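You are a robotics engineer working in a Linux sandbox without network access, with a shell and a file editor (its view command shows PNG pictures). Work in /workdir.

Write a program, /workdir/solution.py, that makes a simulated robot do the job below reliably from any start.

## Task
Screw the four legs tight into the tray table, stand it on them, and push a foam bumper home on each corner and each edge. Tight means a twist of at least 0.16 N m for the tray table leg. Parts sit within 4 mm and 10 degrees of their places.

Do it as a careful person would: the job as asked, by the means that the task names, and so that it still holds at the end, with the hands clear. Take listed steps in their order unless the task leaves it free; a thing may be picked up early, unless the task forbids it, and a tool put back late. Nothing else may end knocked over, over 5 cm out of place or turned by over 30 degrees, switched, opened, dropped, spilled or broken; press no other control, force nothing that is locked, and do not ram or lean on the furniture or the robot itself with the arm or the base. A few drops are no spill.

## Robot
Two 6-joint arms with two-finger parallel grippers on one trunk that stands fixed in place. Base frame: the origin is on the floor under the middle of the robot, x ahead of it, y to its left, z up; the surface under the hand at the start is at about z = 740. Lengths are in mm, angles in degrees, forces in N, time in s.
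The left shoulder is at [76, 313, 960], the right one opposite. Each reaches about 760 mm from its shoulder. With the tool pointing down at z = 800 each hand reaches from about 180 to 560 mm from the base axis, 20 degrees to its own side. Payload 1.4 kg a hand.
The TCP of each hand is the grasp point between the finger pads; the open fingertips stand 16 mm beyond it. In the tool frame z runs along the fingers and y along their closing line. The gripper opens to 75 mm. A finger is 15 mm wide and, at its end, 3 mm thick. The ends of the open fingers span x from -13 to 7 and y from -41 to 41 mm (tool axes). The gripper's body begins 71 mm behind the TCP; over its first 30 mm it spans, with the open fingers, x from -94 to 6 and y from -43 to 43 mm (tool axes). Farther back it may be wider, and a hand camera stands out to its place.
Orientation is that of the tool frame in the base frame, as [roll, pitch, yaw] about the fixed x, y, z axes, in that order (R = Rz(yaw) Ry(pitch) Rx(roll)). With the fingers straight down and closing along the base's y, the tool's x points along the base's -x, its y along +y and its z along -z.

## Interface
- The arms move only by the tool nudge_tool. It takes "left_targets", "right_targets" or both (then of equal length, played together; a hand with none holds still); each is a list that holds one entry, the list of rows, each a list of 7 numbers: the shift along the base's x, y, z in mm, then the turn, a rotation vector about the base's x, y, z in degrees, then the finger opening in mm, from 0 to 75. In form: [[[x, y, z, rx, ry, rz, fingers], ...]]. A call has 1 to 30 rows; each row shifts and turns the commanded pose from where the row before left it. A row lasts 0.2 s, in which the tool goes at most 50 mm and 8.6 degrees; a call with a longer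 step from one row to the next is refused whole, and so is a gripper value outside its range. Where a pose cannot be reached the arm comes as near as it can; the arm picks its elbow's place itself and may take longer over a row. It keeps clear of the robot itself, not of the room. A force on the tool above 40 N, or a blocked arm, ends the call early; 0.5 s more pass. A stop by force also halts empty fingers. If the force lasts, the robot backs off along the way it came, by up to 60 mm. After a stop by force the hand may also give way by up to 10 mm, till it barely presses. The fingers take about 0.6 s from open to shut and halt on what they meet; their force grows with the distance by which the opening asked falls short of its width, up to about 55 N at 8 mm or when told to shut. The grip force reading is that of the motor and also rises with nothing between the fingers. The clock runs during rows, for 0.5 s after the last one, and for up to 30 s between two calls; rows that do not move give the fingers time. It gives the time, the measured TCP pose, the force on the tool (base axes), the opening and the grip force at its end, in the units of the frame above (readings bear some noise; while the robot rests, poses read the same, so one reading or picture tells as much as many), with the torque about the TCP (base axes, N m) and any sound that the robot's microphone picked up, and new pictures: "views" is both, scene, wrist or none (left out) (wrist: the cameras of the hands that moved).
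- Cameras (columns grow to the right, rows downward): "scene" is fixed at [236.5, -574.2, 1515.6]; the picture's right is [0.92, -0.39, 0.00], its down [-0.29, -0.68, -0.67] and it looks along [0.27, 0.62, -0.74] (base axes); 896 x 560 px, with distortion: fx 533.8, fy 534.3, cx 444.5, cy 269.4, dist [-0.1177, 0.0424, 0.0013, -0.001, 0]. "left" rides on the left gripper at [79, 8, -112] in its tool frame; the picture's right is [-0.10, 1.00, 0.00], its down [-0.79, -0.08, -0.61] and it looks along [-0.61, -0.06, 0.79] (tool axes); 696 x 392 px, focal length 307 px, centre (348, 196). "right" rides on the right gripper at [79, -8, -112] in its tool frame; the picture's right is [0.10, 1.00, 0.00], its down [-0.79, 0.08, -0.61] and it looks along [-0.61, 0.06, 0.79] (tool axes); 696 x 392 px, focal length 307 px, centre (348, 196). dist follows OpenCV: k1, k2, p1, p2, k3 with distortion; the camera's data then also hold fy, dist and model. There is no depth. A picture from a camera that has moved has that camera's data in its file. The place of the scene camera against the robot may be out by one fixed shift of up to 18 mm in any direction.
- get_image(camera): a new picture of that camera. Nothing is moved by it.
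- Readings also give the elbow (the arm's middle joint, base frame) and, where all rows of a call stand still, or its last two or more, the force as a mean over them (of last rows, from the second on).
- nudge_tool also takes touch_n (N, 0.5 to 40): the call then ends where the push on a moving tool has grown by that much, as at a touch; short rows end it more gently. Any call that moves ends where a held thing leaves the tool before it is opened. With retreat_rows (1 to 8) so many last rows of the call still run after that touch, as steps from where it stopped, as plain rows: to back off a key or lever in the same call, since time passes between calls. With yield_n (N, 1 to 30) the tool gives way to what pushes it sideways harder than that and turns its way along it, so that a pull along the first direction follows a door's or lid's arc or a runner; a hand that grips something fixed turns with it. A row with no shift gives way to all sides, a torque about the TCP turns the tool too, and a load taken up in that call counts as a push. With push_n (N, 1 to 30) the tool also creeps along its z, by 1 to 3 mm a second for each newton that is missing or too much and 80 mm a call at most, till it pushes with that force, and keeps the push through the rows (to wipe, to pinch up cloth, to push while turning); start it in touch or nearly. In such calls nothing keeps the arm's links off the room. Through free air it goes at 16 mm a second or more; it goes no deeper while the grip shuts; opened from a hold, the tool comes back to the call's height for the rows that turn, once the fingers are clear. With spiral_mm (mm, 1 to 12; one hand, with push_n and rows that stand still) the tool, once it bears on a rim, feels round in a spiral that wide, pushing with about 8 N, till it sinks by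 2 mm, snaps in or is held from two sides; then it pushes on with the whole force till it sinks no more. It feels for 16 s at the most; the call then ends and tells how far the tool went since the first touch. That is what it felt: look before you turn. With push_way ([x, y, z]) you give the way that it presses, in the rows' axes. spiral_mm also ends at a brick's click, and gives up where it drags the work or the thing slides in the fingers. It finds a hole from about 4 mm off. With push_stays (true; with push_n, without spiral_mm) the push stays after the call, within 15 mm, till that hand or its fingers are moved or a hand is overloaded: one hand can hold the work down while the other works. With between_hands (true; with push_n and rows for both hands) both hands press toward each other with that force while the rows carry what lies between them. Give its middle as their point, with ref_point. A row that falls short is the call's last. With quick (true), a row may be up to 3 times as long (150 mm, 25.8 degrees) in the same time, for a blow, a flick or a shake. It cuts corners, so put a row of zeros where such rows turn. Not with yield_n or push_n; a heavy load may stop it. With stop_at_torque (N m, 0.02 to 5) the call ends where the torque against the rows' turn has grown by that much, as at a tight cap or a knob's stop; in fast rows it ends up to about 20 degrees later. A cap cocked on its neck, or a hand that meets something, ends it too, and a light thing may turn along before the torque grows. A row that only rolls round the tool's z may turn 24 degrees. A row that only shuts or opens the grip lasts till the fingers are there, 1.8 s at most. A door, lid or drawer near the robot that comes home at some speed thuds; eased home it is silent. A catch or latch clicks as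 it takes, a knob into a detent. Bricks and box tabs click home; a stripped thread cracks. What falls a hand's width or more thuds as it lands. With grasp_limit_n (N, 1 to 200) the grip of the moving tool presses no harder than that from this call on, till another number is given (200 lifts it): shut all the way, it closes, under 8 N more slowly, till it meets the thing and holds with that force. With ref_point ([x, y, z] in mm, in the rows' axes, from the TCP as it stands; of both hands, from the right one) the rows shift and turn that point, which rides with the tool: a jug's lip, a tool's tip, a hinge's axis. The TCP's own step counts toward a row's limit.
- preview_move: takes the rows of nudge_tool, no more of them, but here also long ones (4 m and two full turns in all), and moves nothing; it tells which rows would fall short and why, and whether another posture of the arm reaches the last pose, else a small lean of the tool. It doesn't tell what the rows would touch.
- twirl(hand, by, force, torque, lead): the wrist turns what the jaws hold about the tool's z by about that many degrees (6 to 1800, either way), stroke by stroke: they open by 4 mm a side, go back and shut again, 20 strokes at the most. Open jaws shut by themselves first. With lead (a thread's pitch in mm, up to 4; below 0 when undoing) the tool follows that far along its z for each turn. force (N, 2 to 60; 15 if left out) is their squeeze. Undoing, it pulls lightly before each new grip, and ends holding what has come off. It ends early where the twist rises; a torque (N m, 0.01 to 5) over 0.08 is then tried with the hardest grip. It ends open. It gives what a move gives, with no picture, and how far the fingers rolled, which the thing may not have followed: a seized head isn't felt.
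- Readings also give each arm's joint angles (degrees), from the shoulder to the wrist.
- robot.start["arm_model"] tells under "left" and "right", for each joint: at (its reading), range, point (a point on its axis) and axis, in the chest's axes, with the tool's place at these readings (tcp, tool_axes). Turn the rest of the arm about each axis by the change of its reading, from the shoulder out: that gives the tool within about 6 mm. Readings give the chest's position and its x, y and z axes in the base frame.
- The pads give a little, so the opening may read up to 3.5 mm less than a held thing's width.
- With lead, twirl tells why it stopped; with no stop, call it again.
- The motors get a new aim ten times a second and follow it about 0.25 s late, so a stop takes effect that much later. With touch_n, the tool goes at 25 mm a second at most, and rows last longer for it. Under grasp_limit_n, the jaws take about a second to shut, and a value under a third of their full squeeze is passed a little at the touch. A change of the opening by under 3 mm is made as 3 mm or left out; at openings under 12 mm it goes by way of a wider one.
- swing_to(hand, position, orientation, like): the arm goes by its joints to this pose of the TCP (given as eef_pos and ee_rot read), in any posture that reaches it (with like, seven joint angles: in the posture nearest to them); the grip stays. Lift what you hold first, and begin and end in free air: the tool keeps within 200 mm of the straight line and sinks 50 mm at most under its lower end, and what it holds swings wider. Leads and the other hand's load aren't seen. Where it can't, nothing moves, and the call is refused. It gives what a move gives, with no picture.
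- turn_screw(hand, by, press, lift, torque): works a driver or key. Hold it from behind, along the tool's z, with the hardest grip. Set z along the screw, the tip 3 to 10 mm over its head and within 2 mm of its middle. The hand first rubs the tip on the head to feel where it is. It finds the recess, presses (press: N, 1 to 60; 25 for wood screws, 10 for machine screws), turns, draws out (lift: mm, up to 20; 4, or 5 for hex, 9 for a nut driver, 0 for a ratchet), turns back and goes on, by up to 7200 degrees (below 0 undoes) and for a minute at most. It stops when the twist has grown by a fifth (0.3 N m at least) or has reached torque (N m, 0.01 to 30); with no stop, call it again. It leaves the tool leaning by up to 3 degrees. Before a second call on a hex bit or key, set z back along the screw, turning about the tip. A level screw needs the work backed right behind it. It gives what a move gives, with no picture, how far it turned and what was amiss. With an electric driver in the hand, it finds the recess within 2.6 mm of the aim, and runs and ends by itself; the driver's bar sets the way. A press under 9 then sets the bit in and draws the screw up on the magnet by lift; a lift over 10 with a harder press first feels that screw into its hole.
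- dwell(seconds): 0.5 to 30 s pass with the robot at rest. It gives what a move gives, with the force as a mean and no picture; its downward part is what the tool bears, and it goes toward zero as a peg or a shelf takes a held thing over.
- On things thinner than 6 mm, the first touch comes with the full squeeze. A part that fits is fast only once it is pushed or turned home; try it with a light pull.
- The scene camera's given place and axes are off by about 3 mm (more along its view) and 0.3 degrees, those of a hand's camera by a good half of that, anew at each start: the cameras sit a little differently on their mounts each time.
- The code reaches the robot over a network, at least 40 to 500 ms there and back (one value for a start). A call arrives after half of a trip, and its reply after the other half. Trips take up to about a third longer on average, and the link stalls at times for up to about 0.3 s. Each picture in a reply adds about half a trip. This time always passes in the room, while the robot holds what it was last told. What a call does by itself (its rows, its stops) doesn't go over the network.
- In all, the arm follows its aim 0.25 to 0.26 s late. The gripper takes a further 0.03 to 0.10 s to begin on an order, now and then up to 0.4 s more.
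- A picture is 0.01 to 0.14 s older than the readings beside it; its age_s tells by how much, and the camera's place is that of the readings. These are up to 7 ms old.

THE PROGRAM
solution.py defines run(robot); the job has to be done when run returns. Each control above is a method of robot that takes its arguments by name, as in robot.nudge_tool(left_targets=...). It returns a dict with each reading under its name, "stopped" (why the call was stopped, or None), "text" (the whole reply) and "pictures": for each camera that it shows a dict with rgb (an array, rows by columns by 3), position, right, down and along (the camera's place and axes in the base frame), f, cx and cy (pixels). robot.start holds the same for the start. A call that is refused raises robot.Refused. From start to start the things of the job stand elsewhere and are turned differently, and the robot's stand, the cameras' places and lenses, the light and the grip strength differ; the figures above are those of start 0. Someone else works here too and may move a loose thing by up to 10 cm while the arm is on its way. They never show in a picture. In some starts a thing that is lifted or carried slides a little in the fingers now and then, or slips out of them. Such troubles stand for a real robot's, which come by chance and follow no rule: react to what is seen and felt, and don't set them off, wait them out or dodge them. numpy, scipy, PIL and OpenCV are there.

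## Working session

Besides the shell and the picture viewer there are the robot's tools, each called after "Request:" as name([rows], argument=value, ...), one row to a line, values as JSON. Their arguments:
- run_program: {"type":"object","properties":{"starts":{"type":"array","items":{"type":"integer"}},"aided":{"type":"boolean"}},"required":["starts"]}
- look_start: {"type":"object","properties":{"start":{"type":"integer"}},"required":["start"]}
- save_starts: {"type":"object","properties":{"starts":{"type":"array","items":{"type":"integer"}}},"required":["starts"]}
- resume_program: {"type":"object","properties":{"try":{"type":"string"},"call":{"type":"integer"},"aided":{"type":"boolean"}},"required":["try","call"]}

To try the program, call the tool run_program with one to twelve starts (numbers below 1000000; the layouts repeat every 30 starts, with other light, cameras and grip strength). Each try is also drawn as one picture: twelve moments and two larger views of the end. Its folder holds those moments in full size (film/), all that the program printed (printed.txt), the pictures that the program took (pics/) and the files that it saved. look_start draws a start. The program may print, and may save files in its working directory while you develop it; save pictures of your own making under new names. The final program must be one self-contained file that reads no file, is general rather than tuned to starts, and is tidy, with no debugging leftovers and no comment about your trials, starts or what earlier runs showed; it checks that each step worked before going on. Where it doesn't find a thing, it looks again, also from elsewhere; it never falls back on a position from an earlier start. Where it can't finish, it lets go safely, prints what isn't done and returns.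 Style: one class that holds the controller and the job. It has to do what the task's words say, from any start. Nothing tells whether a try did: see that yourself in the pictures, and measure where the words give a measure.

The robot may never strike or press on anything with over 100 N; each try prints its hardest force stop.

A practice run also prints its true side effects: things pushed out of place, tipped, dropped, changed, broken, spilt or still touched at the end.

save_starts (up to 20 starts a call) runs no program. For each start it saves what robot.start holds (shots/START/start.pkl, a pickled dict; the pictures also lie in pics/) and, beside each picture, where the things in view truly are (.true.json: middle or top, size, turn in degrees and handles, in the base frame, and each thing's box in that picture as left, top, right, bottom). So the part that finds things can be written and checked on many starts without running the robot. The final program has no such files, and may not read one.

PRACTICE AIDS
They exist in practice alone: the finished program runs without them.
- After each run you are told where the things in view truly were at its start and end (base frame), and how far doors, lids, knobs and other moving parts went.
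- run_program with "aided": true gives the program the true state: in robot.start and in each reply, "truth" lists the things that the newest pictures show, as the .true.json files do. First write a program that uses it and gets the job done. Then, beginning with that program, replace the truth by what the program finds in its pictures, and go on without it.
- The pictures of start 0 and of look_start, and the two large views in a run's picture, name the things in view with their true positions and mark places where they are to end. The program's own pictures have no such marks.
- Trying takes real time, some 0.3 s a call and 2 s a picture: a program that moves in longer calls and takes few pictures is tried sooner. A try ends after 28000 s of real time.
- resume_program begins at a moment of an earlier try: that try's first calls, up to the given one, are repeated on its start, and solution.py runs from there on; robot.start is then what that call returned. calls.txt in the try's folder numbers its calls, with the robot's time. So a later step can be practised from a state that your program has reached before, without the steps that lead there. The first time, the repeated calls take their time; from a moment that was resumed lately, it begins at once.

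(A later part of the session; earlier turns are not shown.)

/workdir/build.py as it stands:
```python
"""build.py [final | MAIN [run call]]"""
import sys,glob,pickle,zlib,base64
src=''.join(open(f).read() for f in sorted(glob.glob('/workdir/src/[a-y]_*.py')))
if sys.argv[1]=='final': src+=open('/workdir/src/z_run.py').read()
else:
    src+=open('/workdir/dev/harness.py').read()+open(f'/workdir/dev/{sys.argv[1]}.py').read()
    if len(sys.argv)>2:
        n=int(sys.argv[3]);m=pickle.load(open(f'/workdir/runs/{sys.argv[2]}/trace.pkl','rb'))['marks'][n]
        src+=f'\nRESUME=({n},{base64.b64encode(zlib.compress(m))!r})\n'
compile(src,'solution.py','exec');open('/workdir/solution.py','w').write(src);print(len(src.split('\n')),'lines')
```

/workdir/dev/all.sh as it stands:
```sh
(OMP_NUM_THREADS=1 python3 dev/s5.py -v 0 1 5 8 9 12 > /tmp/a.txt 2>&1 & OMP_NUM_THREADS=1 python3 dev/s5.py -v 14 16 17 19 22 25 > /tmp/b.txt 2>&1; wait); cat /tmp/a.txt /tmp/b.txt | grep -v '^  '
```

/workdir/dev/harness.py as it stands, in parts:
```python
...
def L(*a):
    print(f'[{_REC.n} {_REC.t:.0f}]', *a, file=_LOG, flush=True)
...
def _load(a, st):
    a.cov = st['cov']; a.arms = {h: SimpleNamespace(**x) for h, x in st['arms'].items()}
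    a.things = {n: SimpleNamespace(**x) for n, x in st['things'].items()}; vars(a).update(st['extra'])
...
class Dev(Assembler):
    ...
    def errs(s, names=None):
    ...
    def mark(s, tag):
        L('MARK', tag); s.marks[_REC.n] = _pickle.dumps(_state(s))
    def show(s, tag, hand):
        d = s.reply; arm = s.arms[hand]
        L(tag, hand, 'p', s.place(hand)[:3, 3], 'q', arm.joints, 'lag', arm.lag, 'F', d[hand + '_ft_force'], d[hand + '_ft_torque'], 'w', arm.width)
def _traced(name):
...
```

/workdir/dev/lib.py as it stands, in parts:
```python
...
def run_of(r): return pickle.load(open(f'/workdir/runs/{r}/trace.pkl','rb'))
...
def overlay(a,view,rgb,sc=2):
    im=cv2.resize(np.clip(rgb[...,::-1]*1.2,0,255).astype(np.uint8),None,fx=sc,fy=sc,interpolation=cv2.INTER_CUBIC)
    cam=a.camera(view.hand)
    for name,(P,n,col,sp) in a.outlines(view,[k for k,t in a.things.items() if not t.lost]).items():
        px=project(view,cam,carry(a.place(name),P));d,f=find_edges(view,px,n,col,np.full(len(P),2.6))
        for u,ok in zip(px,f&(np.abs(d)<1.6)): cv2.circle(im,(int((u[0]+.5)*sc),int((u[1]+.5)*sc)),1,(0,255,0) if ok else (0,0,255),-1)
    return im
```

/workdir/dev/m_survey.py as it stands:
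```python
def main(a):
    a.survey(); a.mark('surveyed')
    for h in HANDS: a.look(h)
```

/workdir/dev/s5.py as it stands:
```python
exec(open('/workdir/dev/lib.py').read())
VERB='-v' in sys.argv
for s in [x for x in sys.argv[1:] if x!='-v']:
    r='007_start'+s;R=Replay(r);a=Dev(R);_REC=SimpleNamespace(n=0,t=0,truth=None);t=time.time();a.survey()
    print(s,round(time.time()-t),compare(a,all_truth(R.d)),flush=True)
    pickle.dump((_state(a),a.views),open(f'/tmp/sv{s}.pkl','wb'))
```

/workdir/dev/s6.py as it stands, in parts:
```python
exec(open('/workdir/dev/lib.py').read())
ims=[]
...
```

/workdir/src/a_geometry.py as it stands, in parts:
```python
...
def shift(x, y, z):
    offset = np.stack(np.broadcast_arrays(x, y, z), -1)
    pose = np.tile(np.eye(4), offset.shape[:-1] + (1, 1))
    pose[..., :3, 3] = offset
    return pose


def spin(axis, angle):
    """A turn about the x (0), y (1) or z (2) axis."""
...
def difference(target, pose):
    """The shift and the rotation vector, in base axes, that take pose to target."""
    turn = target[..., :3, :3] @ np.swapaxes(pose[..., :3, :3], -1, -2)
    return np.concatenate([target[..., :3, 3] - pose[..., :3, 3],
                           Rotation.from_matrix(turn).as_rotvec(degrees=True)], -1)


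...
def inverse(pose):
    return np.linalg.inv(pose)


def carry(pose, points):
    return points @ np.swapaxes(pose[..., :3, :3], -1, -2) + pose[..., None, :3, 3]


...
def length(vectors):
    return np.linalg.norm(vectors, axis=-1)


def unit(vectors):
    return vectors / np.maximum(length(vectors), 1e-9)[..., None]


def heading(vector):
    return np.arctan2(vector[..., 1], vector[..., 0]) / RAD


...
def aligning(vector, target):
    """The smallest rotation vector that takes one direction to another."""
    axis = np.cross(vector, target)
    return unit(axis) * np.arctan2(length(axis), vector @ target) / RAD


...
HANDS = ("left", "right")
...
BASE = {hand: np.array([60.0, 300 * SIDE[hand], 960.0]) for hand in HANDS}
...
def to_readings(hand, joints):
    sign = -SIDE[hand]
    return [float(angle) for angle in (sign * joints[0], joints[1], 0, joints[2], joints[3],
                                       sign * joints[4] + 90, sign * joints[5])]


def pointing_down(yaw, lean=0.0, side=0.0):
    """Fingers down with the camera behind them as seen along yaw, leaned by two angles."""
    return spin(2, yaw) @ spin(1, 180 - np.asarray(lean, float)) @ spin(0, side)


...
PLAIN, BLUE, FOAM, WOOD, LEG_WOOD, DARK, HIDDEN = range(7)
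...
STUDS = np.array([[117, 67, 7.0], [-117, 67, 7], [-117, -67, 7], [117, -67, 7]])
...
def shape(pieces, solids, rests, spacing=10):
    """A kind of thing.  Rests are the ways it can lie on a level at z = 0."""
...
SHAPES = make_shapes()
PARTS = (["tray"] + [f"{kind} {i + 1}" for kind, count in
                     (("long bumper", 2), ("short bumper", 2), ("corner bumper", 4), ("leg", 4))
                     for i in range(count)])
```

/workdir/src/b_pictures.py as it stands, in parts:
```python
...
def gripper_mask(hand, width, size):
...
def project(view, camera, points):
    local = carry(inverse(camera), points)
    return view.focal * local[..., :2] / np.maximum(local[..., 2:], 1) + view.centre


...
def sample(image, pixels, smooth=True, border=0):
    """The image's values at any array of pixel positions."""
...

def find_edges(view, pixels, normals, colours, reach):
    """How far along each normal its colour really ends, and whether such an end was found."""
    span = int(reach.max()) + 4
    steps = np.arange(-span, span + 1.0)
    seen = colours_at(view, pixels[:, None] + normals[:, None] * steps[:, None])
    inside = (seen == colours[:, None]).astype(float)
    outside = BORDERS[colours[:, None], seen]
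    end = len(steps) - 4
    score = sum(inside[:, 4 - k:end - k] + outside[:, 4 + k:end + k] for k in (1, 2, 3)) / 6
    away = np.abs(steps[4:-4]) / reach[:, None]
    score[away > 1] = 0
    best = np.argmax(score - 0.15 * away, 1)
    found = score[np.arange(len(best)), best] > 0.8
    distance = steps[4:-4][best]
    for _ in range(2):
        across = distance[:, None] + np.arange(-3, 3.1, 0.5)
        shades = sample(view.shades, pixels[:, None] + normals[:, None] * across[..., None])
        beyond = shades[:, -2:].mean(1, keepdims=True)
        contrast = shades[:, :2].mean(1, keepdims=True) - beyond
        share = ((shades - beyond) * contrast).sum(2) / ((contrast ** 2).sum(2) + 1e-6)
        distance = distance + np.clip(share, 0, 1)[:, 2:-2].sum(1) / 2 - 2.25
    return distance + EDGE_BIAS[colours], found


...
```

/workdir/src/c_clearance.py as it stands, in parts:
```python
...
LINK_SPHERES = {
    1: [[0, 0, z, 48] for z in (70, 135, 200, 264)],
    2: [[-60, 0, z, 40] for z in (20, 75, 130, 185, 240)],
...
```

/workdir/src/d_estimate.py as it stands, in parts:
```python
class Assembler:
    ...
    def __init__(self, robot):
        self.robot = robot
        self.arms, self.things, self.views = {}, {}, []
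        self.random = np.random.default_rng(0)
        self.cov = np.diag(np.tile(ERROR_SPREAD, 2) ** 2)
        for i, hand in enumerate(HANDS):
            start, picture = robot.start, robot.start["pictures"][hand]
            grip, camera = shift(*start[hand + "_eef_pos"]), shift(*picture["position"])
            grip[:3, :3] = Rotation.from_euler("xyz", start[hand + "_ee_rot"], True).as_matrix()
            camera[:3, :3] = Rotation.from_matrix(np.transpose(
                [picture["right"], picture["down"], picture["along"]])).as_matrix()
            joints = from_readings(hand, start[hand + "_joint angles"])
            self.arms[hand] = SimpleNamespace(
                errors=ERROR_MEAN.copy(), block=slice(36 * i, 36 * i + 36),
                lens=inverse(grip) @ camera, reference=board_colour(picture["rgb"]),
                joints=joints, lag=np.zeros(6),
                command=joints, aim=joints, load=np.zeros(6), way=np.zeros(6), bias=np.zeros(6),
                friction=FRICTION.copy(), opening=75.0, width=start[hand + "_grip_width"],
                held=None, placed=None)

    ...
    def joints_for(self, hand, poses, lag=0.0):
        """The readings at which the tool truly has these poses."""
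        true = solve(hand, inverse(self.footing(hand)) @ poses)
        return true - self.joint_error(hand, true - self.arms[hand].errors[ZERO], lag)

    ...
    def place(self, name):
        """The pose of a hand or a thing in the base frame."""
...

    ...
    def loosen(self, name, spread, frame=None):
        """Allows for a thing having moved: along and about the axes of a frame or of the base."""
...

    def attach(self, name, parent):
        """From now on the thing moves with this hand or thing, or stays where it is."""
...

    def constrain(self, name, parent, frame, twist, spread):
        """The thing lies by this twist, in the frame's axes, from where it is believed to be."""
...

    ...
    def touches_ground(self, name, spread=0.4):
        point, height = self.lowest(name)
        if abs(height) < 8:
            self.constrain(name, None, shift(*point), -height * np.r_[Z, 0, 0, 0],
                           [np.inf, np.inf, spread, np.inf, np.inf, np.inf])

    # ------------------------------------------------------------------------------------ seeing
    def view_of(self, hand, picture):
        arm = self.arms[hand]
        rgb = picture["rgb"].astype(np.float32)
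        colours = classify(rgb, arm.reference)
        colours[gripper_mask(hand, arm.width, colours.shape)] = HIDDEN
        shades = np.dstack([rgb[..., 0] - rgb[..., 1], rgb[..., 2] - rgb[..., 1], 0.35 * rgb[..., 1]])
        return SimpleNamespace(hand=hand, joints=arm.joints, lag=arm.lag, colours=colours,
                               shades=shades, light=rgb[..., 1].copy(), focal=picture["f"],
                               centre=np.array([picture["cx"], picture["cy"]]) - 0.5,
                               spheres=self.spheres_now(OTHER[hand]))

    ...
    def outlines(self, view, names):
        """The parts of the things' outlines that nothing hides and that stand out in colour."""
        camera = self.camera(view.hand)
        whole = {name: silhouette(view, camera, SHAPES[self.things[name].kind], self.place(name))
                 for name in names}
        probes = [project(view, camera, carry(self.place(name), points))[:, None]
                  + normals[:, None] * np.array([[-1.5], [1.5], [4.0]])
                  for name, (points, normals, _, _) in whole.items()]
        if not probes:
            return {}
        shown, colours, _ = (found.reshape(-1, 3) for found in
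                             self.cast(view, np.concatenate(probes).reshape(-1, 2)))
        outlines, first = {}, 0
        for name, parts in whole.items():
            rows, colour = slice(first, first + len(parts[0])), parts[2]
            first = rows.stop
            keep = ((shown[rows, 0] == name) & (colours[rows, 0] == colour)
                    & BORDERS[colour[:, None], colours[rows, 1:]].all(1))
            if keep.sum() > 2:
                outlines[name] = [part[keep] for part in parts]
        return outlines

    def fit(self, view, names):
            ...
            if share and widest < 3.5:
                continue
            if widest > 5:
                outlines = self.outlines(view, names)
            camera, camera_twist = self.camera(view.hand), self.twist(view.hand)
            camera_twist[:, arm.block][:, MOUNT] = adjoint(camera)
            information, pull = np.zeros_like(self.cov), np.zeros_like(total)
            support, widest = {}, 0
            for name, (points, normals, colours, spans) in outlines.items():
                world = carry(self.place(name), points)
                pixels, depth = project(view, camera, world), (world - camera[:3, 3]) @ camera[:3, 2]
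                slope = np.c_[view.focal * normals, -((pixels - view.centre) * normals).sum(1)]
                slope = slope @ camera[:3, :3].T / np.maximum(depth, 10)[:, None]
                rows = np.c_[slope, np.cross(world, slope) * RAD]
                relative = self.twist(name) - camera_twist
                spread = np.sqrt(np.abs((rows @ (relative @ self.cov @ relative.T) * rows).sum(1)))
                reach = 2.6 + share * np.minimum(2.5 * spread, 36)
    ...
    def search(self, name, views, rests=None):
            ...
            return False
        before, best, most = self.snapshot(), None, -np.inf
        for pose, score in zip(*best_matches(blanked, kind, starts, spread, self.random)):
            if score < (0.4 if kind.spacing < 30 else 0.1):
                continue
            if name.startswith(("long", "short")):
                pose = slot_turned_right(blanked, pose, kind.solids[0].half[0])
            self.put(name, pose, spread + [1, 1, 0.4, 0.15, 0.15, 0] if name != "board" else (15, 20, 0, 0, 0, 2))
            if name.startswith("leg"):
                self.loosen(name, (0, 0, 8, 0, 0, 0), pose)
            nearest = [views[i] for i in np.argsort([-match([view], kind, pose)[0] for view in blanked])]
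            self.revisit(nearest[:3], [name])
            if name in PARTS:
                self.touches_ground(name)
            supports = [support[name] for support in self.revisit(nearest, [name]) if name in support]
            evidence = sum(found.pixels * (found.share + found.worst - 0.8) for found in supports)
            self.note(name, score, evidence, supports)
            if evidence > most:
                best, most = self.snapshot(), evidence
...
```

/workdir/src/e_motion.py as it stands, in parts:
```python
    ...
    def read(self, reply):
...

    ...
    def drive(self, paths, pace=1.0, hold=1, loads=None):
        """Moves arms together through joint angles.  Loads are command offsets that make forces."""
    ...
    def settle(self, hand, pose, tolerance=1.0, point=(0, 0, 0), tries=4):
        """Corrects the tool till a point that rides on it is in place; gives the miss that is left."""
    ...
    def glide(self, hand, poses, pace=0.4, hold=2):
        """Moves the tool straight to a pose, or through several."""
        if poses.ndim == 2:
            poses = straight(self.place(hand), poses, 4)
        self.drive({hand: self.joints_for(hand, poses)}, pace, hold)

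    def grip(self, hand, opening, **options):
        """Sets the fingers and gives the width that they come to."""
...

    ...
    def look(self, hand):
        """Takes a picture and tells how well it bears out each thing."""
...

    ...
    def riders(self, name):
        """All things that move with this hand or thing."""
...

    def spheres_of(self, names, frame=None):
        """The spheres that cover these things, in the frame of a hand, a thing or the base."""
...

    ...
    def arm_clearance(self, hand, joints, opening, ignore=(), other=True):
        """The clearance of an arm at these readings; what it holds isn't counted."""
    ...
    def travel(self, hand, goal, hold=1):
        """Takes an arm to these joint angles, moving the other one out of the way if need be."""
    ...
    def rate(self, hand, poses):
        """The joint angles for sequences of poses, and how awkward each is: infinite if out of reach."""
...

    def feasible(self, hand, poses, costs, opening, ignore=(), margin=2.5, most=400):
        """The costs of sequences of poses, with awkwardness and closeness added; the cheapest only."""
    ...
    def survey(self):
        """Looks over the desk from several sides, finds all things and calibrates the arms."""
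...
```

View /workdir/pics/o.png

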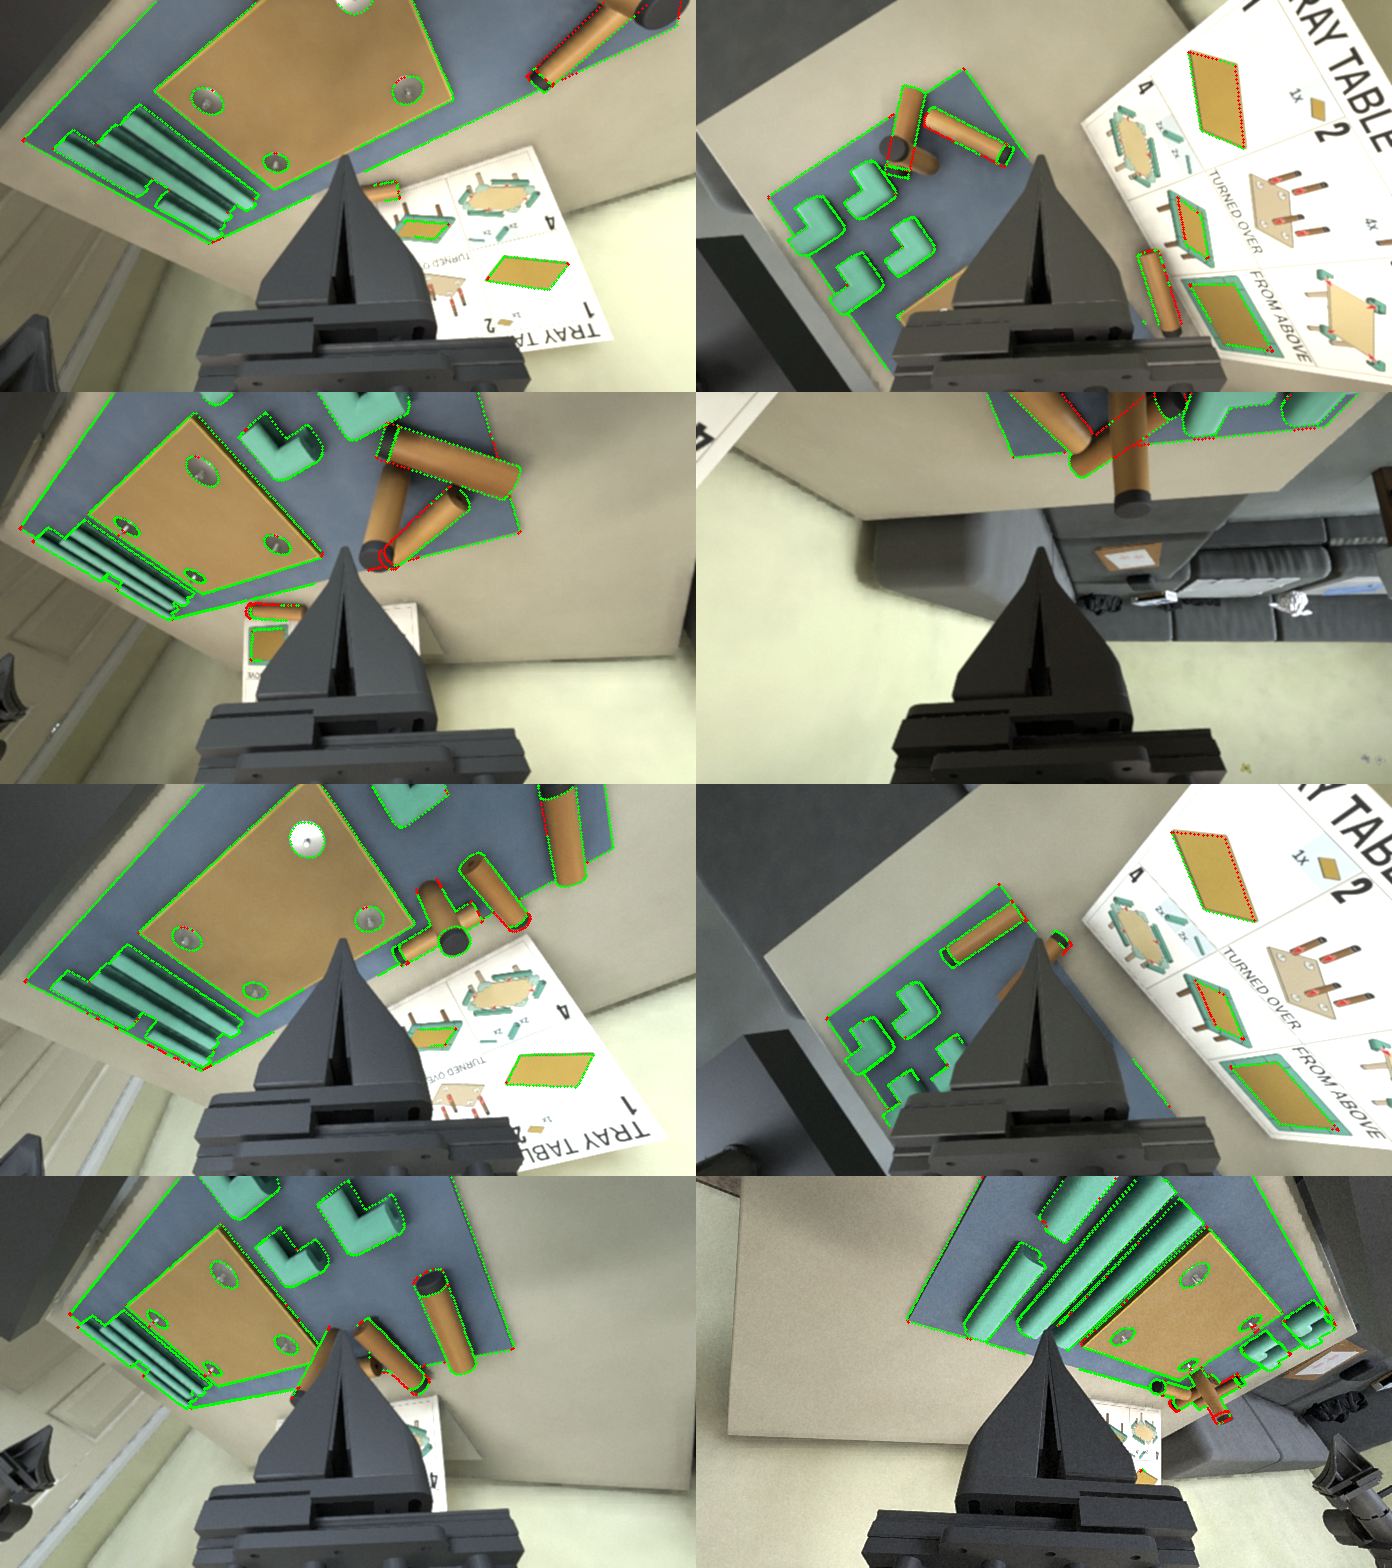

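```bash
cd /workdir; python3 - <<'E'
s=open('src/b_pictures.py').read()
s=s.replace('''def find_edges(view, pixels, normals, colours, reach):
    """How far along each normal its colour really ends, and whether such an end was found."""''','''def find_edges(view, pixels, normals, colours, beyond, reach):
    """How far along each normal its colour really ends, and whether such an end was found."""''')
s=s.replace('''    inside = (seen == colours[:, None]).astype(float)
''','''    any_wood = np.isin(colours, (WOOD, LEG_WOOD)) & ~np.isin(beyond, (WOOD, LEG_WOOD))
    seen = np.where(any_wood[:, None] & np.isin(seen, (WOOD, LEG_WOOD)), colours[:, None], seen)
    inside = (seen == colours[:, None]).astype(float)
''')
open('src/b_pictures.py','w').write(s)
s=open('src/d_estimate.py').read()
s=s.replace("outlines[name] = [part[keep] for part in parts]","outlines[name] = [part[keep] for part in (*parts, colours[rows, 1])]")
s=s.replace("(points, normals, colours, spans) in outlines.items()","(points, normals, colours, spans, beyond) in outlines.items()").replace("find_edges(view, pixels, normals, colours, reach)","find_edges(view, pixels, normals, colours, beyond, reach)")
s=s.replace('''            if name.startswith("leg"):
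                self.loosen(name, (0, 0, 8, 0, 0, 0), pose)
''','''            if name.startswith("leg") and abs(pose[2, 2]) > 0.9:
                self.stands_upright(name)
            elif name.startswith("leg"):
                self.loosen(name, (0, 0, 8, 0, 0, 0), pose)
''')
s=s.replace('''        if abs(height) < 8:
            self.constrain(name, None, shift(*point), -height * np.r_[Z, 0, 0, 0],
                           [np.inf, np.inf, spread, np.inf, np.inf, np.inf])
''','''        if abs(height) < 12:
            self.constrain(name, None, shift(*point), -height * np.r_[Z, 0, 0, 0],
                           [np.inf, np.inf, spread, np.inf, np.inf, np.inf])

    def stands_upright(self, name):
        """The thing rests on the ground with its z axis upward or downward."""
        pose = self.place(name)
        self.constrain(name, None, shift(*pose[:3, 3]),
                       np.r_[0, 0, 0, aligning(pose[:3, 2] * np.sign(pose[2, 2]), Z)],
                       [np.inf, np.inf, np.inf, 0.15, 0.15, np.inf])
        self.touches_ground(name, 0.25)
''')
open('src/d_estimate.py','w').write(s)
s=open('dev/lib.py').read()
s=s.replace("(P,n,col,sp) in","(P,n,col,sp,by) in").replace("find_edges(view,px,n,col,np","find_edges(view,px,n,col,by,np")
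open('dev/lib.py','w').write(s)
E
bash dev/all.sh; grep -h 'cand leg' /tmp/a.txt | cut -c1-200 | head -24
```

```text
0 27 le1:-1,-1,-0/1 le2:-1,-0,-0/0 le3:-0,-0,-1/0 le4:-0,-0,0/0 board [2. 8.]
1 26 le1:1,-1,-1/-1 le2:0,-1,-0/1 le3:1,-0,-0/-0 le4:0,-0,-0/-1 board [ 4. -6.]
5 26 le1:-2,-1,0/1 le2:-1,-1,-1/0 le3:-0,-0,0/-0 le4:0,0,-0/0 board [-1. -4.]
8 26 le1:0,-1,0/0 le2:0,0,0/-0 le3:0,0,-1/0 le4:-1,0,-0/1 board [3. 1.]
9 24 le1:1,-1,-1/-0 le2:0,-0,-0/-1 le3:0,-0,0/1 le4:-1,0,-1/-0 board [1. 4.]
12 26 sh2:[ 1.  1. -1.] slot [ 0. -1. -0.] le1:0,1,-1/-0 le2:1,0,-1/-0 le3:-1,1,-1/-0 le4:-0,1,0/1 board [-2.  9.]
14 27 le1:0,-0,0/-0 le2:0,-1,0/1 le3:-0,-1,-0/1 le4:-1,-1,1/0 board [ 1. -3.]
16 27 le1:0,-1,-1/1 le2:-1,-1,1/-0 le3:-0,-1,-0/-1 le4:-1,-2,0/-0 board [-2.  1.]
17 26 le1:1,1,-0/0 le2:-1,0,-1/-0 le3:-1,-0,0/1 le4:-0,1,-0/-0 board [5. 4.]
19 25 sh2:[ 1.  3. -0.] slot [ 0. -1.  0.] le1:0,0,-1/0 le2:1,-0,-0/-1 le3:0,-1,-0/-0 le4:1,-0,-1/-0 board [14.  2.]
22 23 sh2:[0. 2. 0.] slot [ 0. -1.  0.] le1:-1,-1,-0/-0 le2:-8,-2,5/-11 le3:1,0,-1/0 le4:1,0,-0/0 board [ 0. -3.]
25 27 lo1:[ 1.  3. -1.] slot [ 0. -1. -0.] le1:-0,-0,0/-1 le2:1,-0,-1/0 le3:0,-1,-0/-1 le4:-2,0,-1/-2 board [-8. -1.]
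    cand leg 1 0.84 939 [572.9 356.  762. ] [-0.6 -0.8 -0. ] [-0.1  0.1  1. ] 282/0.93 275/0.86 86/0.42 191/0.98 112/0.59 161/1.00
    cand leg 1 0.76 320 [554.7 465.7 761.6] [-0.5 -0.8  0. ] [-0.2  0.2  1. ] 234/0.60 236/0.64 333/0.62 100/0.58 231/0.71 77/0.50
    cand leg 1 0.74 1014 [553.8 466.2 761.6] [ 0.5  0.8 -0. ] [-0.3  0.2  0.9] 90/0.91 239/0.87 227/0.77 197/0.97 329/0.82 64/0.99
    cand leg 2 0.82 935 [572.8 356.6 762.3] [-0.6 -0.8 -0. ] [-0.1  0.1  1. ] 275/0.86 281/0.92 191/0.98 114/0.59 86/0.43 160/1.00
    cand leg 2 0.74 568 [577.8 367.3 762.2] [0.6 0.8 0. ] [-0.3  0.2  1. ] 70/0.67 108/0.65 214/0.82 264/0.83 279/0.72 207/0.76
    cand leg 2 0.75 944 [569.9 357.  762.4] [-0.6 -0.8 -0. ] [-0.1  0.1  1. ] 86/0.42 277/0.87 114/0.59 191/0.99 282/0.92 161/1.00
    cand leg 3 0.72 539 [746.8 440.2 763.5] [ 0.3  1.  -0.1] [-0.2  0.2  1. ] 49/1.00 260/0.71 249/0.85 248/0.57 119/0.55 84/0.91
    cand leg 3 0.71 991 [755.7 424.3 756.4] [-0.1 -1.  -0. ] [-0. -0.  1.] 257/0.94 335/0.71 242/0.90 165/0.89 79/0.56 122/0.94
    cand leg 3 0.69 714 [553.8 273.9 762.3] [ 1.  -0.3 -0. ] [ 0. -0.  1.] 224/0.87 88/0.89 97/0.92 142/0.97 132/0.65 116/0.95
    cand leg 4 0.69 694 [554.6 274.3 762.4] [ 1.  -0.3 -0. ] [0.  0.1 1. ] 224/0.86 90/0.87 98/0.92 146/1.00 116/0.86 133/0.63
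    cand leg 4 0.65 171 [545.  275.5 769.2] [-1.   0.2  0.1] [ 0.1 -0.2  1. ] 213/0.76 96/0.38 111/0.50 132/0.49 84/0.74 139/0.57
    cand leg 4 0.5 725 [555.1 273.9 762.2] [ 1.  -0.3 -0. ] [0.  0.1 1. ] 223/0.87 97/0.92 90/0.87 118/0.95 147/1.00 134/0.65
    cand leg 1 0.84 1095 [602.2 333.3 761.2] [-0.8  0.6 -0. ] [0.1 0.1 1. ] 264/0.94 294/0.89 355/0.80 195/0.90 141/0.76 134/0.38 16/0.67
    cand leg 1 0.85 603 [597.5 245.9 762.2] [-0.9 -0.4 -0. ] [ 0. -0.  1.] 122/0.35 196/0.90 227/0.90 94/0.85 111/0.89 86/0.65
    cand leg 1 0.82 858 [641.2 396.7 761.2] [-1.  -0.1 -0. ] [-0.  0.  1.] 247/0.95 254/0.79 307/0.69 214/0.93 112/0.54 121/0.42
    cand leg 2 0.83 668 [596.8 245.5 762. ] [-0.9 -0.4 -0. ] [-0.  0.  1.] 189/0.94 217/0.97 104/0.92 81/0.97 93/0.40 82/0.68
    cand leg 2 0.81 1035 [641.7 393.4 761.5] [-1.  -0.1 -0. ] [-0.  -0.1  1. ] 246/0.95 205/0.96 252/0.86 228/0.87 62/0.95 62/0.82
    cand leg 2 0.71 867 [542.2 179.3 762.2] [-0.9  0.4 -0. ] [0.1 0.3 0.9] 224/0.98 173/0.74 134/0.94 128/1.00 105/1.00 76/0.75 27/1.00
    cand leg 3 0.84 660 [597.8 244.8 762. ] [-0.9 -0.4 -0. ] [ 0. -0.  1.] 215/0.97 188/0.93 106/0.92 80/0.97 93/0.40 82/0.68
    cand leg 3 0.74 865 [542.1 178.4 762.1] [-0.9  0.4 -0. ] [0.  0.1 1. ] 223/0.98 173/0.72 128/1.00 105/1.00 135/0.92 80/0.79 26/1.00
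    cand leg 3 0.71 273 [608.6 249.3 762. ] [ 0.9  0.4 -0. ] [-0.1  0.1  1. ] 207/0.83 210/0.65 96/0.81 58/0.50 129/0.69 88/0.31 33/0.00
    cand leg 4 0.84 694 [597.6 245.  762. ] [-0.9 -0.4 -0. ] [-0.1  0.1  1. ] 212/0.97 186/0.94 104/0.94 80/0.97 61/0.87 40/0.83
    cand leg 4 0.68 321 [596.5 246.6 768.3] [-0.9 -0.3  0.1] [ 0.1 -0.   1. ] 197/0.61 182/0.79 105/0.87 74/0.75 64/0.66 74/0.36
    cand leg 4 0.65 310 [610.6 250.5 764.7] [ 0.9  0.3 -0.1] [0.1 0.  1. ] 195/0.72 207/0.74 124/0.74 88/0.77 44/0.30 13/0.00 46/0.47
```

```bash
cd /workdir; cat > src/f_handling.py <<'E'

    def viewpoint(self, hand, points, ignore, facing=None, unlike=None):
        """Joint angles from which the hand's camera sees these points well, and their cost."""
        arm, middle, count = self.arms[hand], points.mean(0), 5000
        spots = middle + self.random.uniform((-260, -260, 30), (200, 260, 280), (count, 3))
        yaw, lean, side, roll = self.random.uniform((-25, -5, -30, -110), (25, 60, 30, 110), (count, 4)).T
        poses = shift(*spots.T) @ pointing_down(heading(spots - BASE[hand]) + yaw, lean, side) @ spin(2, roll)
        joints, costs = self.rate(hand, poses[:, None])
        joints, costs, cameras = (part[np.isfinite(costs)] for part in (joints[:, 0], costs, poses @ arm.lens))
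        mask = gripper_mask(hand, arm.opening, arm.size)
        mask[:12] = mask[:, :20] = mask[:, -20:] = True
        shown = sample(mask.astype(np.uint8), project(arm, cameras, points), smooth=False, border=1) == 0
        eyes = cameras[:, :3, 3]
        costs = costs / 4 + np.abs(length(eyes - middle) - 170) / 60 + np.abs(joints - arm.joints).max(1) / 60
        if facing is not None:
            costs += 8 * np.maximum(0.72 - unit(eyes - middle) @ facing, 0)
        if unlike is not None:
            costs += 8 * np.maximum(unit(eyes - middle) @ unit(unlike - middle) - 0.75, 0)
        best = np.argsort(costs - 12 * shown.mean(1))[:80]
        if not len(best):
            return None, np.inf
        spheres = self.spheres_of([name for name in self.things if name not in ignore])
        sight = points - eyes[best, None]
        offsets = spheres[:, :3] - eyes[best, None]
        along = np.clip(unit(sight) @ np.swapaxes(offsets, 1, 2), 0, length(sight)[..., None] - 8)
        misses = length(offsets[:, None] - along[..., None] * unit(sight)[:, :, None]) - spheres[:, 3] + 3
        costs = costs[best] + 12 * (1 - (shown[best] & (misses.min(2) > 0)).mean(1))
        costs[self.arm_clearance(hand, joints[best], arm.opening, other=False) < 28] = np.inf
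        return joints[best[np.argmin(costs)]], costs.min()

    def look_at(self, points, ignore, hands=HANDS, **wishes):
        """Looks at some points with whichever free hand sees them best."""
        options = {hand: self.viewpoint(hand, points, ignore, **wishes)
                   for hand in hands if not self.arms[hand].held}
        hand = min(options, key=lambda hand: options[hand][1])
        if not np.isfinite(options[hand][1]):
            raise RuntimeError("no place to look from")
        self.travel(hand, options[hand][0], hold=2)
        return self.look(hand)

    def inspect(self, name, **wishes):
        """Looks at a thing; tells whether it is where it was believed to be."""
        points = carry(self.place(name), SHAPES[self.things[name].kind].probes[:14])
        return self.is_seen(name, self.look_at(points, [name] + self.riders(name), **wishes))

    def is_seen(self, name, support):
        return name in support and support[name].share > 0.62 and support[name].worst > 0.45

    # ---------------------------------------------------------------------------------- handling

    def reach(self, hand, name, grasp, opening, back):
        """Brings the open fingers round a thing; the grasp is given in the thing's frame."""
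        self.arms[hand].opening = opening
        before = self.place(name) @ grasp
        self.travel(hand, self.joints_for(hand, before @ shift(0, 0, -back)), hold=2)
        support = self.look(hand)
        if self.things[name].lost or name in support and support[name].share < 0.5:
            raise RuntimeError(f"the {name} is not where it was")
        pose = self.place(name) @ grasp
        miss = difference(pose, before)
        if length(miss[:3]) > 8 or length(miss[3:]) > 10:
            raise RuntimeError(f"the {name} has moved")
        self.glide(hand, pose @ shift(0, 0, -back * np.linspace(0.75, 0, 4)), 0.5)
        return pose

    def clasp(self, hand, name, width, squeeze=200):
        """Shuts the fingers on a thing that is this wide."""
        if abs(self.grip(hand, 0, grasp_limit_n=squeeze) - width + 1) > 4:
            raise RuntimeError(f"the {hand} hand missed the {name}")
        self.arms[hand].held = name

    def lift(self, hand, name, height):
        """Lifts what has been clasped and sees how it sits in the fingers."""
        self.attach(name, hand)
        self.loosen(name, (0.6, 1, 0.6, 1, 1, 1), self.place(hand))
        self.glide(hand, shift(0, 0, height) @ self.place(hand), 0.5)
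        return self.look(hand)
E
python3 - <<'E'
s=open('/workdir/src/d_estimate.py').read()
s=s.replace('''                joints=joints, lag=np.zeros(6),
''','''                size=picture["rgb"].shape[:2], focal=picture["f"],
                centre=np.array([picture["cx"], picture["cy"]]) - 0.5, joints=joints, lag=np.zeros(6),
''')
s=s.replace('''shades=shades, light=rgb[..., 1].copy(), focal=picture["f"],
                               centre=np.array([picture["cx"], picture["cy"]]) - 0.5,
''','''shades=shades, light=rgb[..., 1].copy(), focal=arm.focal, centre=arm.centre,
''')
open('/workdir/src/d_estimate.py','w').write(s)
E
cat > dev/m_p1.py <<'E'
def main(a):
    a.survey(); a.mark('surveyed')
    name=[n for n in PARTS if n.startswith('leg') and a.place(n)[2,2]>.9][0]; h='left'
    L(a.inspect(name,hands=[h]))
    c=a.place(name)[:3,3]
    yaws=np.arange(-90,91,10.)+heading(c-BASE[h])
    G=shift(*c+[0,0,65-25])@pointing_down(yaws)
    cost=a.feasible(h,G[:,None]@shift(0,0,np.array([0,-45])),0*yaws,52,[name]); L(cost)
    grasp=inverse(a.place(name))@G[np.argmin(cost)]
    pose=a.reach(h,name,grasp,52,45); a.show('reached',h); L(difference(pose,a.place(h)))
    a.settle(h,pose,0.6); a.clasp(h,name,32); a.show('clasp',h)
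    a.lift(h,name,35); L('inhand',inverse(a.place(h))@a.place(name)); a.mark('lifted')
    S=carry(a.place('tray'),STUDS); k=np.argmin(length(S-BASE[h])); L('stud',S[k])
    def goal(height,roll=0):
        s=carry(a.place('tray'),STUDS)[k]; rel=inverse(a.place(name))@a.place(h)
        T=shift(*s+[0,0,65+height])@rel
        return shift(*s)@spin(2,heading(s-BASE[h])+roll-heading(-T[:3,0]))@shift(*-s)@T
    tip=lambda: carry(inverse(a.place(h))@a.place(name),np.array([[0,0,-65.]]))[0]
    rep=lambda t: L(t,'tip',carry(inverse(a.place('tray'))@a.place(name),np.array([[0,0,-65.]]))[0]-STUDS[k],'axis',a.place(name)[:2,2]*57.3,'F',a.reply[h+'_ft_force'],'lag',a.arms[h].lag,a.errs([name,'tray']))
    a.travel(h,a.joints_for(h,goal(28)),hold=2); a.look(h); rep('above')
    a.glide(h,goal(18)); a.look(h); rep('near')
    a.settle(h,goal(18),0.5,tip()); rep('settled'); a.mark('over')
    for z in (13,8,3):
        a.glide(h,goal(z),0.2); rep(z); a.look(h); rep(z)
    a.mark('on')
E
python3 build.py m_p1; timeout 300 python3 dev/mock.py 3 2>&1 | tail -5
```

```text
1509 lines
  File "<string>", line 1308, in survey
RuntimeError: the work board was not found

calls 12 time 12 cpu 3 wall 2
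MOCK DONE calls 12 cpu 1.5258753299713135
```

```bash
cd /workdir; cat dev/mock.py; ls shots/3 shots/3/pics
```

```text
import sys,pickle,json,numpy as np,time,os,signal
sys.path.insert(0,'/workdir/dev')
from plib import fk,ik,canon,uncanon,mat,rpy,Rot
class Mock:
    class Refused(Exception): pass
    def __init__(s,n):
        s.start=pickle.load(open(f'/workdir/shots/{n}/start.pkl','rb'));th={}
        for c in('scene','left','right'):
            for t in json.load(open(f'/workdir/shots/{n}/pics/000_{c}.true.json'))['things']: th[t['name'],tuple(t['centre'])]=t
        s.start['truth']=list(th.values());s.d=dict(s.start);s.n=0
        s.P={h:(np.array(s.d[h+'_eef_pos']),mat(s.d[h+'_ee_rot'])) for h in('left','right')}
    def rep(s,pics=False):
        s.n+=1;d=dict(s.d);d['time']=s.n
        for h,(p,R) in s.P.items():
            q=ik(h,p,R);d[h+'_eef_pos']=list(p);d[h+'_ee_rot']=list(rpy(R));d[h+'_mean force']=[0,0,0]
            if q is not None: d[h+'_joint angles']=uncanon(h,q)
        if not pics: d['pictures']={}
        return d
    def nudge_tool(s,views=None,**k):
        for h in('left','right'):
            for r in k.get(h+'_targets',[[]])[0]:
                assert np.linalg.norm(r[:3])<=50 and np.linalg.norm(r[3:6])<=8.6 and 0<=r[6]<=75,r
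                p,R=s.P[h];s.P[h]=(p+r[:3],Rot.from_rotvec(r[3:6],degrees=True).as_matrix()@R);s.d[h+'_grip_width']=r[6]
            assert len(k.get(h+'_targets',[[]])[0])<=30
        return s.rep(views)
    def swing_to(s,hand,position,orientation,like=None): s.P[hand]=(np.array(position),mat(orientation));return s.rep()
    def get_image(s,camera): return dict(stopped=None,text='',truth=s.start['truth'],pictures={camera:s.start['pictures'][camera]})
    def __getattr__(s,n): return lambda **k:s.rep()
if __name__=='__main__':
    os.makedirs('/tmp/mock',exist_ok=True);os.chdir('/tmp/mock');g={'__name__':'sol'};exec(open('/workdir/solution.py').read(),g)
    for n in sys.argv[1:]: m=Mock(int(n));t=time.time();g['run'](m);print('MOCK DONE calls',m.n,'cpu',time.time()-t)
shots/3:
pics
start.pkl

shots/3/pics:
000_left.json
000_left.png
000_left.true.json
000_right.json
000_right.png
000_right.true.json
000_scene.json
000_scene.png
000_scene.true.json
```

Request:
run_program(starts=[22], aided=true)

```text
start 22: the program ran to its end; ended at 33 s after 12 calls; force stops 0; side effects: none; picture: runs/008_start22/film.png
truly, at the start (base frame, mm): tray table top middle [360.0, 10.0, 760.0], turned -90.0 degrees; tray table leg middle [498.0, 287.0, 761.0], turned 95.0 degrees; tray table leg middle [468.0, 377.0, 761.0], turned -96.0 degrees; tray table leg middle [446.0, 215.0, 811.0], turned 16.0 degrees; tray table leg middle [507.0, 191.0, 762.0], turned -177.0 degrees; corner bumper middle [321.0, 244.0, 762.0], turned 45.0 degrees; corner bumper middle [321.0, 344.0, 762.0], turned 45.0 degrees; corner bumper middle [231.0, 244.0, 762.0], turned 45.0 degrees; corner bumper middle [231.0, 344.0, 762.0], turned 45.0 degrees; long edge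 bumper middle [360.0, -211.0, 762.0], turned 0.0 degrees; short edge bumper middle [280.0, -336.0, 762.0], turned 0.0 degrees; long edge bumper middle [360.0, -273.0, 762.0], turned 0.0 degrees; short edge bumper middle [440.0, -336.0, 762.0], turned 0.0 degrees; work board middle [360.0, 10.0, 743.0], turned -90.0 degrees; tray table leaflet middle [710.0, 101.0, 873.0], turned -87.0 degrees
truly, at the end (base frame, mm): tray table top middle [360.0, 10.0, 760.0], turned -90.0 degrees; tray table leg middle [498.0, 287.0, 761.0], turned 95.0 degrees; tray table leg middle [468.0, 377.0, 761.0], turned -96.0 degrees; tray table leg middle [446.0, 215.0, 811.0], turned 16.0 degrees; tray table leg middle [507.0, 191.0, 762.0], turned -177.0 degrees; corner bumper middle [321.0, 244.0, 762.0], turned 45.0 degrees; corner bumper middle [321.0, 344.0, 762.0], turned 45.0 degrees; corner bumper middle [231.0, 244.0, 762.0], turned 45.0 degrees; corner bumper middle [231.0, 344.0, 762.0], turned 45.0 degrees; long edge bumper middle [360.0, -211.0, 762.0], turned 0.0 degrees; short edge bumper middle [280.0, -336.0, 762.0], turned 0.0 degrees; long edge bumper middle [360.0, -273.0, 762.0], turned 0.0 degrees; short edge bumper middle [440.0, -336.0, 762.0], turned 0.0 degrees; tray table leaflet middle [710.0, 101.0, 873.0], turned -87.0 degrees; work board middle [360.0, 10.0, 743.0], turned -90.0 degrees
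Traceback (most recent call last):
  File "solution.py", line 1478, in run
    try: main(a)
         ~~~~^^^
  File "solution.py", line 1487, in main
    L(a.inspect(name,hands=[h]))
      ~~~~~~~~~^^^^^^^^^^^^^^^^
  File "solution.py", line 1357, in inspect
    return self.is_seen(name, self.look_at(points, [name] + self.riders(name), **wishes))
                              ~~~~~~~~~~~~^^^^^^^^^^^^^^^^^^^^^^^^^^^^^^^^^^^^^^^^^^^^^^
  File "solution.py", line 1350, in look_at
    raise RuntimeError("no place to look from")
RuntimeError: no place to look from

calls 12 time 32.1 cpu 24 wall 46
```

```bash
cd /workdir; cat > dev/sim.py <<'E'
"""sim.py MAIN state...   (state: start number of /tmp/sv, or run:call) kinematic dry run without pictures"""
exec(open('/workdir/dev/lib.py').read())
VERB='-v' in sys.argv
import collections
class Fake:
    class Refused(Exception): pass
    def __init__(s,a): s.a=a
    def __getattr__(s,name):
        def call(**k):
            _REC.n+=1;_REC.t+=.6;d=collections.defaultdict(lambda:[0,0,0]);d['stopped']=None;d['text']=''
            if _REC.n>3000: raise SystemExit('too many calls')
            for h in HANDS:
                arm=s.a.arms[h];d[h+'_joint angles']=to_readings(h,arm.aim);d[h+'_grip_width']=max(arm.opening,s.a.fake_width.get(h,0) if arm.opening<1 else 0)
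                for r in k.get(h+'_targets',[[]])[0]: assert length(np.array(r[:3]))<=50 and length(np.array(r[3:6]))<=8.6,r
            _REC.t+=.2*max(len(k.get(h+'_targets',[[]])[0]) for h in HANDS)
            return d
        return call
class Sim(Dev):
    def look(s,hand):
        s.pics+=1;_REC.n+=1;_REC.t+=1.1
        return {n:SimpleNamespace(pixels=300,share=1,worst=1) for n in s.things}
    def survey(s): pass
    def clasp(s,hand,name,width,*a,**k):
        s.fake_width[hand]=width-1;return super().clasp(hand,name,width,*a,**k)
    def learn_friction(s,*a): pass
def sim_state(x):
    a=Sim.__new__(Sim);a.views=[];a.trace=[];a.marks={}
    if ':' in x: r,n=x.split(':');_load(a,pickle.loads(run_of(r)['marks'][int(n)]))
    else: _load(a,pickle.load(open(f'/workdir/dev/sv/sv{x}.pkl','rb')))
    a.robot=Fake(a);a.pics=0;a.fake_width={h:x.width for h,x in a.arms.items() if x.held}
    for arm in a.arms.values(): arm.size=(392,696);arm.focal=307;arm.centre=np.array([347.5,195.5])
    return a
_REC=SimpleNamespace(n=0,t=0,truth=None)
if os.path.exists('/workdir/dev/simx.py'): exec(open('/workdir/dev/simx.py').read())
if __name__=='__main__' and sys.argv[0].endswith('sim.py'):
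    exec(open(f'/workdir/dev/{sys.argv[1]}.py').read())
    for x in [x for x in sys.argv[2:] if x!='-v']:
        a=sim_state(x);_REC.n=_REC.t=0;t=time.time()
        try: main(a)
        except BaseException: print(_tb.format_exc()[-900:])
        print('==',x,'calls',_REC.n,'pics',a.pics,'t',round(_REC.t),'cpu',round(time.time()-t),flush=True)
E
mkdir -p dev/sv; python3 - <<'E'
exec(open('/workdir/dev/lib.py').read())
for f in glob.glob('/tmp/sv*.pkl'):
    st,v=pickle.load(open(f,'rb'));pickle.dump(st,open('dev/sv/'+os.path.basename(f),'wb'))
E
cat > dev/x.py <<'E'
exec(open('/workdir/dev/sim.py').read())
a=sim_state('22');name=[n for n in PARTS if n.startswith('leg') and a.place(n)[2,2]>.9][0]
old=a.arm_clearance
def ac(*x,**k):
    r=old(*x,**k);print(np.sort(r));return r
a.arm_clearance=ac
print(a.viewpoint('left',carry(a.place(name),SHAPES['leg'].probes[:14]),[name]))
E
python3 dev/x.py
```

```text
[-19.8 -13.9 -13.9 -13.8 -13.1 -13.  -13.  -13.  -12.9 -12.8 -12.6 -12.5 -12.5 -12.5 -12.4 -12.4 -12.4 -12.4 -12.4 -12.3 -12.3 -12.3 -12.2 -12.2 -12.2 -12.2 -12.1 -12.1 -12.1 -12.1 -12.1 -12.  -12.
 -11.8 -11.8 -11.8 -11.7 -11.7 -11.6 -11.6 -11.5 -11.4 -11.3 -11.2 -11.  -10.8 -10.7 -10.4  -9.7  -9.7  -9.6  -9.5  -9.4  -9.3  -9.3  -9.2  -9.1  -8.9  -8.9  -8.8  -8.7  -8.7  -8.2  -7.4  -7.2  -6.3
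  -6.2  -5.3  -5.2  -4.9  -4.8  -4.5  -4.1  -4.   -2.3  -1.9  -1.7  -1.4  -0.5   1.4]
(array([-16.9,  42.6,  75.3,  56.6, -14.4, -83.6]), np.float64(inf))
```

```bash
cd /workdir; sed -i 's/for z in (70, 135, 200, 264)/for z in (135, 200, 264)/' src/c_clearance.py; python3 dev/x.py; python3 dev/sim.py m_p1 22 -v | cut -c1-200
```

```text
[-6.3 -5.9 -4.7  0.6  6.3  6.4  9.6  9.7 10.4 10.7 10.8 12.4 13.2 14.2 16.6 17.1 19.8 19.8 20.5 25.4 25.8 26.3 28.4 31.3 36.7 37.9 39.9 42.6 42.8 45.7 46.4 47.6 49.  49.3 49.4 50.1 50.7 50.9 51.8
 51.9 51.9 52.  52.1 52.4 52.4 52.4 52.4 52.5 52.6 52.6 52.6 52.6 52.7 52.8 52.8 52.9 53.  53.  53.1 53.1 53.2 53.2 54.1 54.5 54.6 54.7 54.7 54.8 54.8 54.9 55.  56.5 56.7 57.4 57.9 58.2 58.6 58.8
 60.4 61. ]
(array([-16.9,  42.6,  75.3,  56.6, -14.4, -83.6]), np.float64(0.8075248748593372))
MARK surveyed
True
[0.5 0.4 0.3 0.2 0.2 0.2 0.1 0.1 0.1 0.1 0.1 0.1 0.1 0.2 0.2 0.3 0.3 0.4 0.5]
reached left p [448.7 212.8 851.5] q [-12.7  36.   84.4  53.2   0.8   0.1] lag [-0.4  1.2  0.5 -0.1  1.2 -0.3] F [0, 0, 0] [0, 0, 0] w 52
[-0.5 -1.5 -0.7 -0.   0.1 -0.1]
  settle left 0.21 calls 1
  grip left 0 -> 31 [0, 0, 0]
clasp left p [448.3 211.5 850.9] q [-12.9  36.1  84.4  53.2   0.8   0.1] lag [-0.4  1.2  0.5 -0.1  1.2 -0.3] F [0, 0, 0] [0, 0, 0] w 31
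inhand [[-0.9  0.4 -0.  -0.1]
 [ 0.4  0.9  0.  -0.2]
 [ 0.  -0.  -1.  40.1]
 [ 0.   0.   0.   1. ]]
MARK lifted
stud [294.1 123.8 759.5]
above tip [ 1.  -0.5 27.7] axis [ 0.1 -0.1] F [0, 0, 0] lag [-0.4 -0.9  0.5 -0.1 -0.6 -0.3] {}
near tip [ 0.7 -0.9 18.5] axis [-0.1  0.1] F [0, 0, 0] lag [-0.4  1.2  0.5 -0.1 -0.6 -0.3] {}
  settle left 0.08 calls 1
settled tip [ 0.  -0.  18.1] axis [ 0. -0.] F [0, 0, 0] lag [-0.4  1.2  0.5 -0.1 -0.6 -0.3] {}
MARK over
13 tip [-1.   0.4 13.5] axis [-0.1  0.1] F [0, 0, 0] lag [ 0.3  1.2  0.5 -0.1 -0.6  0.4] {}
13 tip [-1.   0.4 13.5] axis [-0.1  0.1] F [0, 0, 0] lag [ 0.3  1.2  0.5 -0.1 -0.6  0.4] {}
8 tip [-1.   0.4  8.5] axis [-0.1  0.1] F [0, 0, 0] lag [ 0.3  1.2  0.5 -0.1 -0.6  0.4] {}
8 tip [-1.   0.4  8.5] axis [-0.1  0.1] F [0, 0, 0] lag [ 0.3  1.2  0.5 -0.1 -0.6  0.4] {}
3 tip [-1.   0.4  3.5] axis [-0.1  0.1] F [0, 0, 0] lag [ 0.3  1.2  0.5 -0.1 -0.6  0.4] {}
3 tip [-1.   0.4  3.5] axis [-0.1  0.1] F [0, 0, 0] lag [ 0.3  1.2  0.5 -0.1 -0.6  0.4] {}
MARK on
== 22 calls 20 pics 8 t 32 cpu 0
```

```bash
cd /workdir; python3 - <<'E'
s=open('/workdir/src/e_motion.py').read()
s=s.replace('''        self.drive({hand: self.joints_for(hand, poses)}, pace, hold)
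''','''        self.drive({hand: self.joint_path(hand, poses)}, pace, hold)

    def joint_path(self, hand, poses, loads=0.0):
        """The readings along a way, with the backlash that each joint's direction brings."""
        arm = self.arms[hand]
        steps = np.diff(self.joints_for(hand, np.concatenate([[self.place(hand)], poses])), axis=0)
        ways = np.where(np.abs(steps) > 0.02, np.sign(steps), arm.way)
        return self.joints_for(hand, poses, ways * arm.friction + loads)
''')
open('/workdir/src/e_motion.py','w').write(s)
E
python3 dev/sim.py m_p1 22 -v | cut -c1-200 | tail -8; python3 build.py m_p1
```

```text
13 tip [ 0.1 -0.  13.1] axis [-0. -0.] F [0, 0, 0] lag [-0.4  1.2  0.5 -0.1 -0.6 -0.3] {}
13 tip [ 0.1 -0.  13.1] axis [-0. -0.] F [0, 0, 0] lag [-0.4  1.2  0.5 -0.1 -0.6 -0.3] {}
8 tip [ 0.1 -0.   8.1] axis [-0. -0.] F [0, 0, 0] lag [-0.4  1.2  0.5 -0.1 -0.6 -0.3] {}
8 tip [ 0.1 -0.   8.1] axis [-0. -0.] F [0, 0, 0] lag [-0.4  1.2  0.5 -0.1 -0.6 -0.3] {}
3 tip [ 0.1 -0.   3.1] axis [-0. -0.] F [0, 0, 0] lag [-0.4  1.2  0.5 -0.1 -0.6 -0.3] {}
3 tip [ 0.1 -0.   3.1] axis [-0. -0.] F [0, 0, 0] lag [-0.4  1.2  0.5 -0.1 -0.6 -0.3] {}
MARK on
== 22 calls 18 pics 8 t 30 cpu 0
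1516 lines
```

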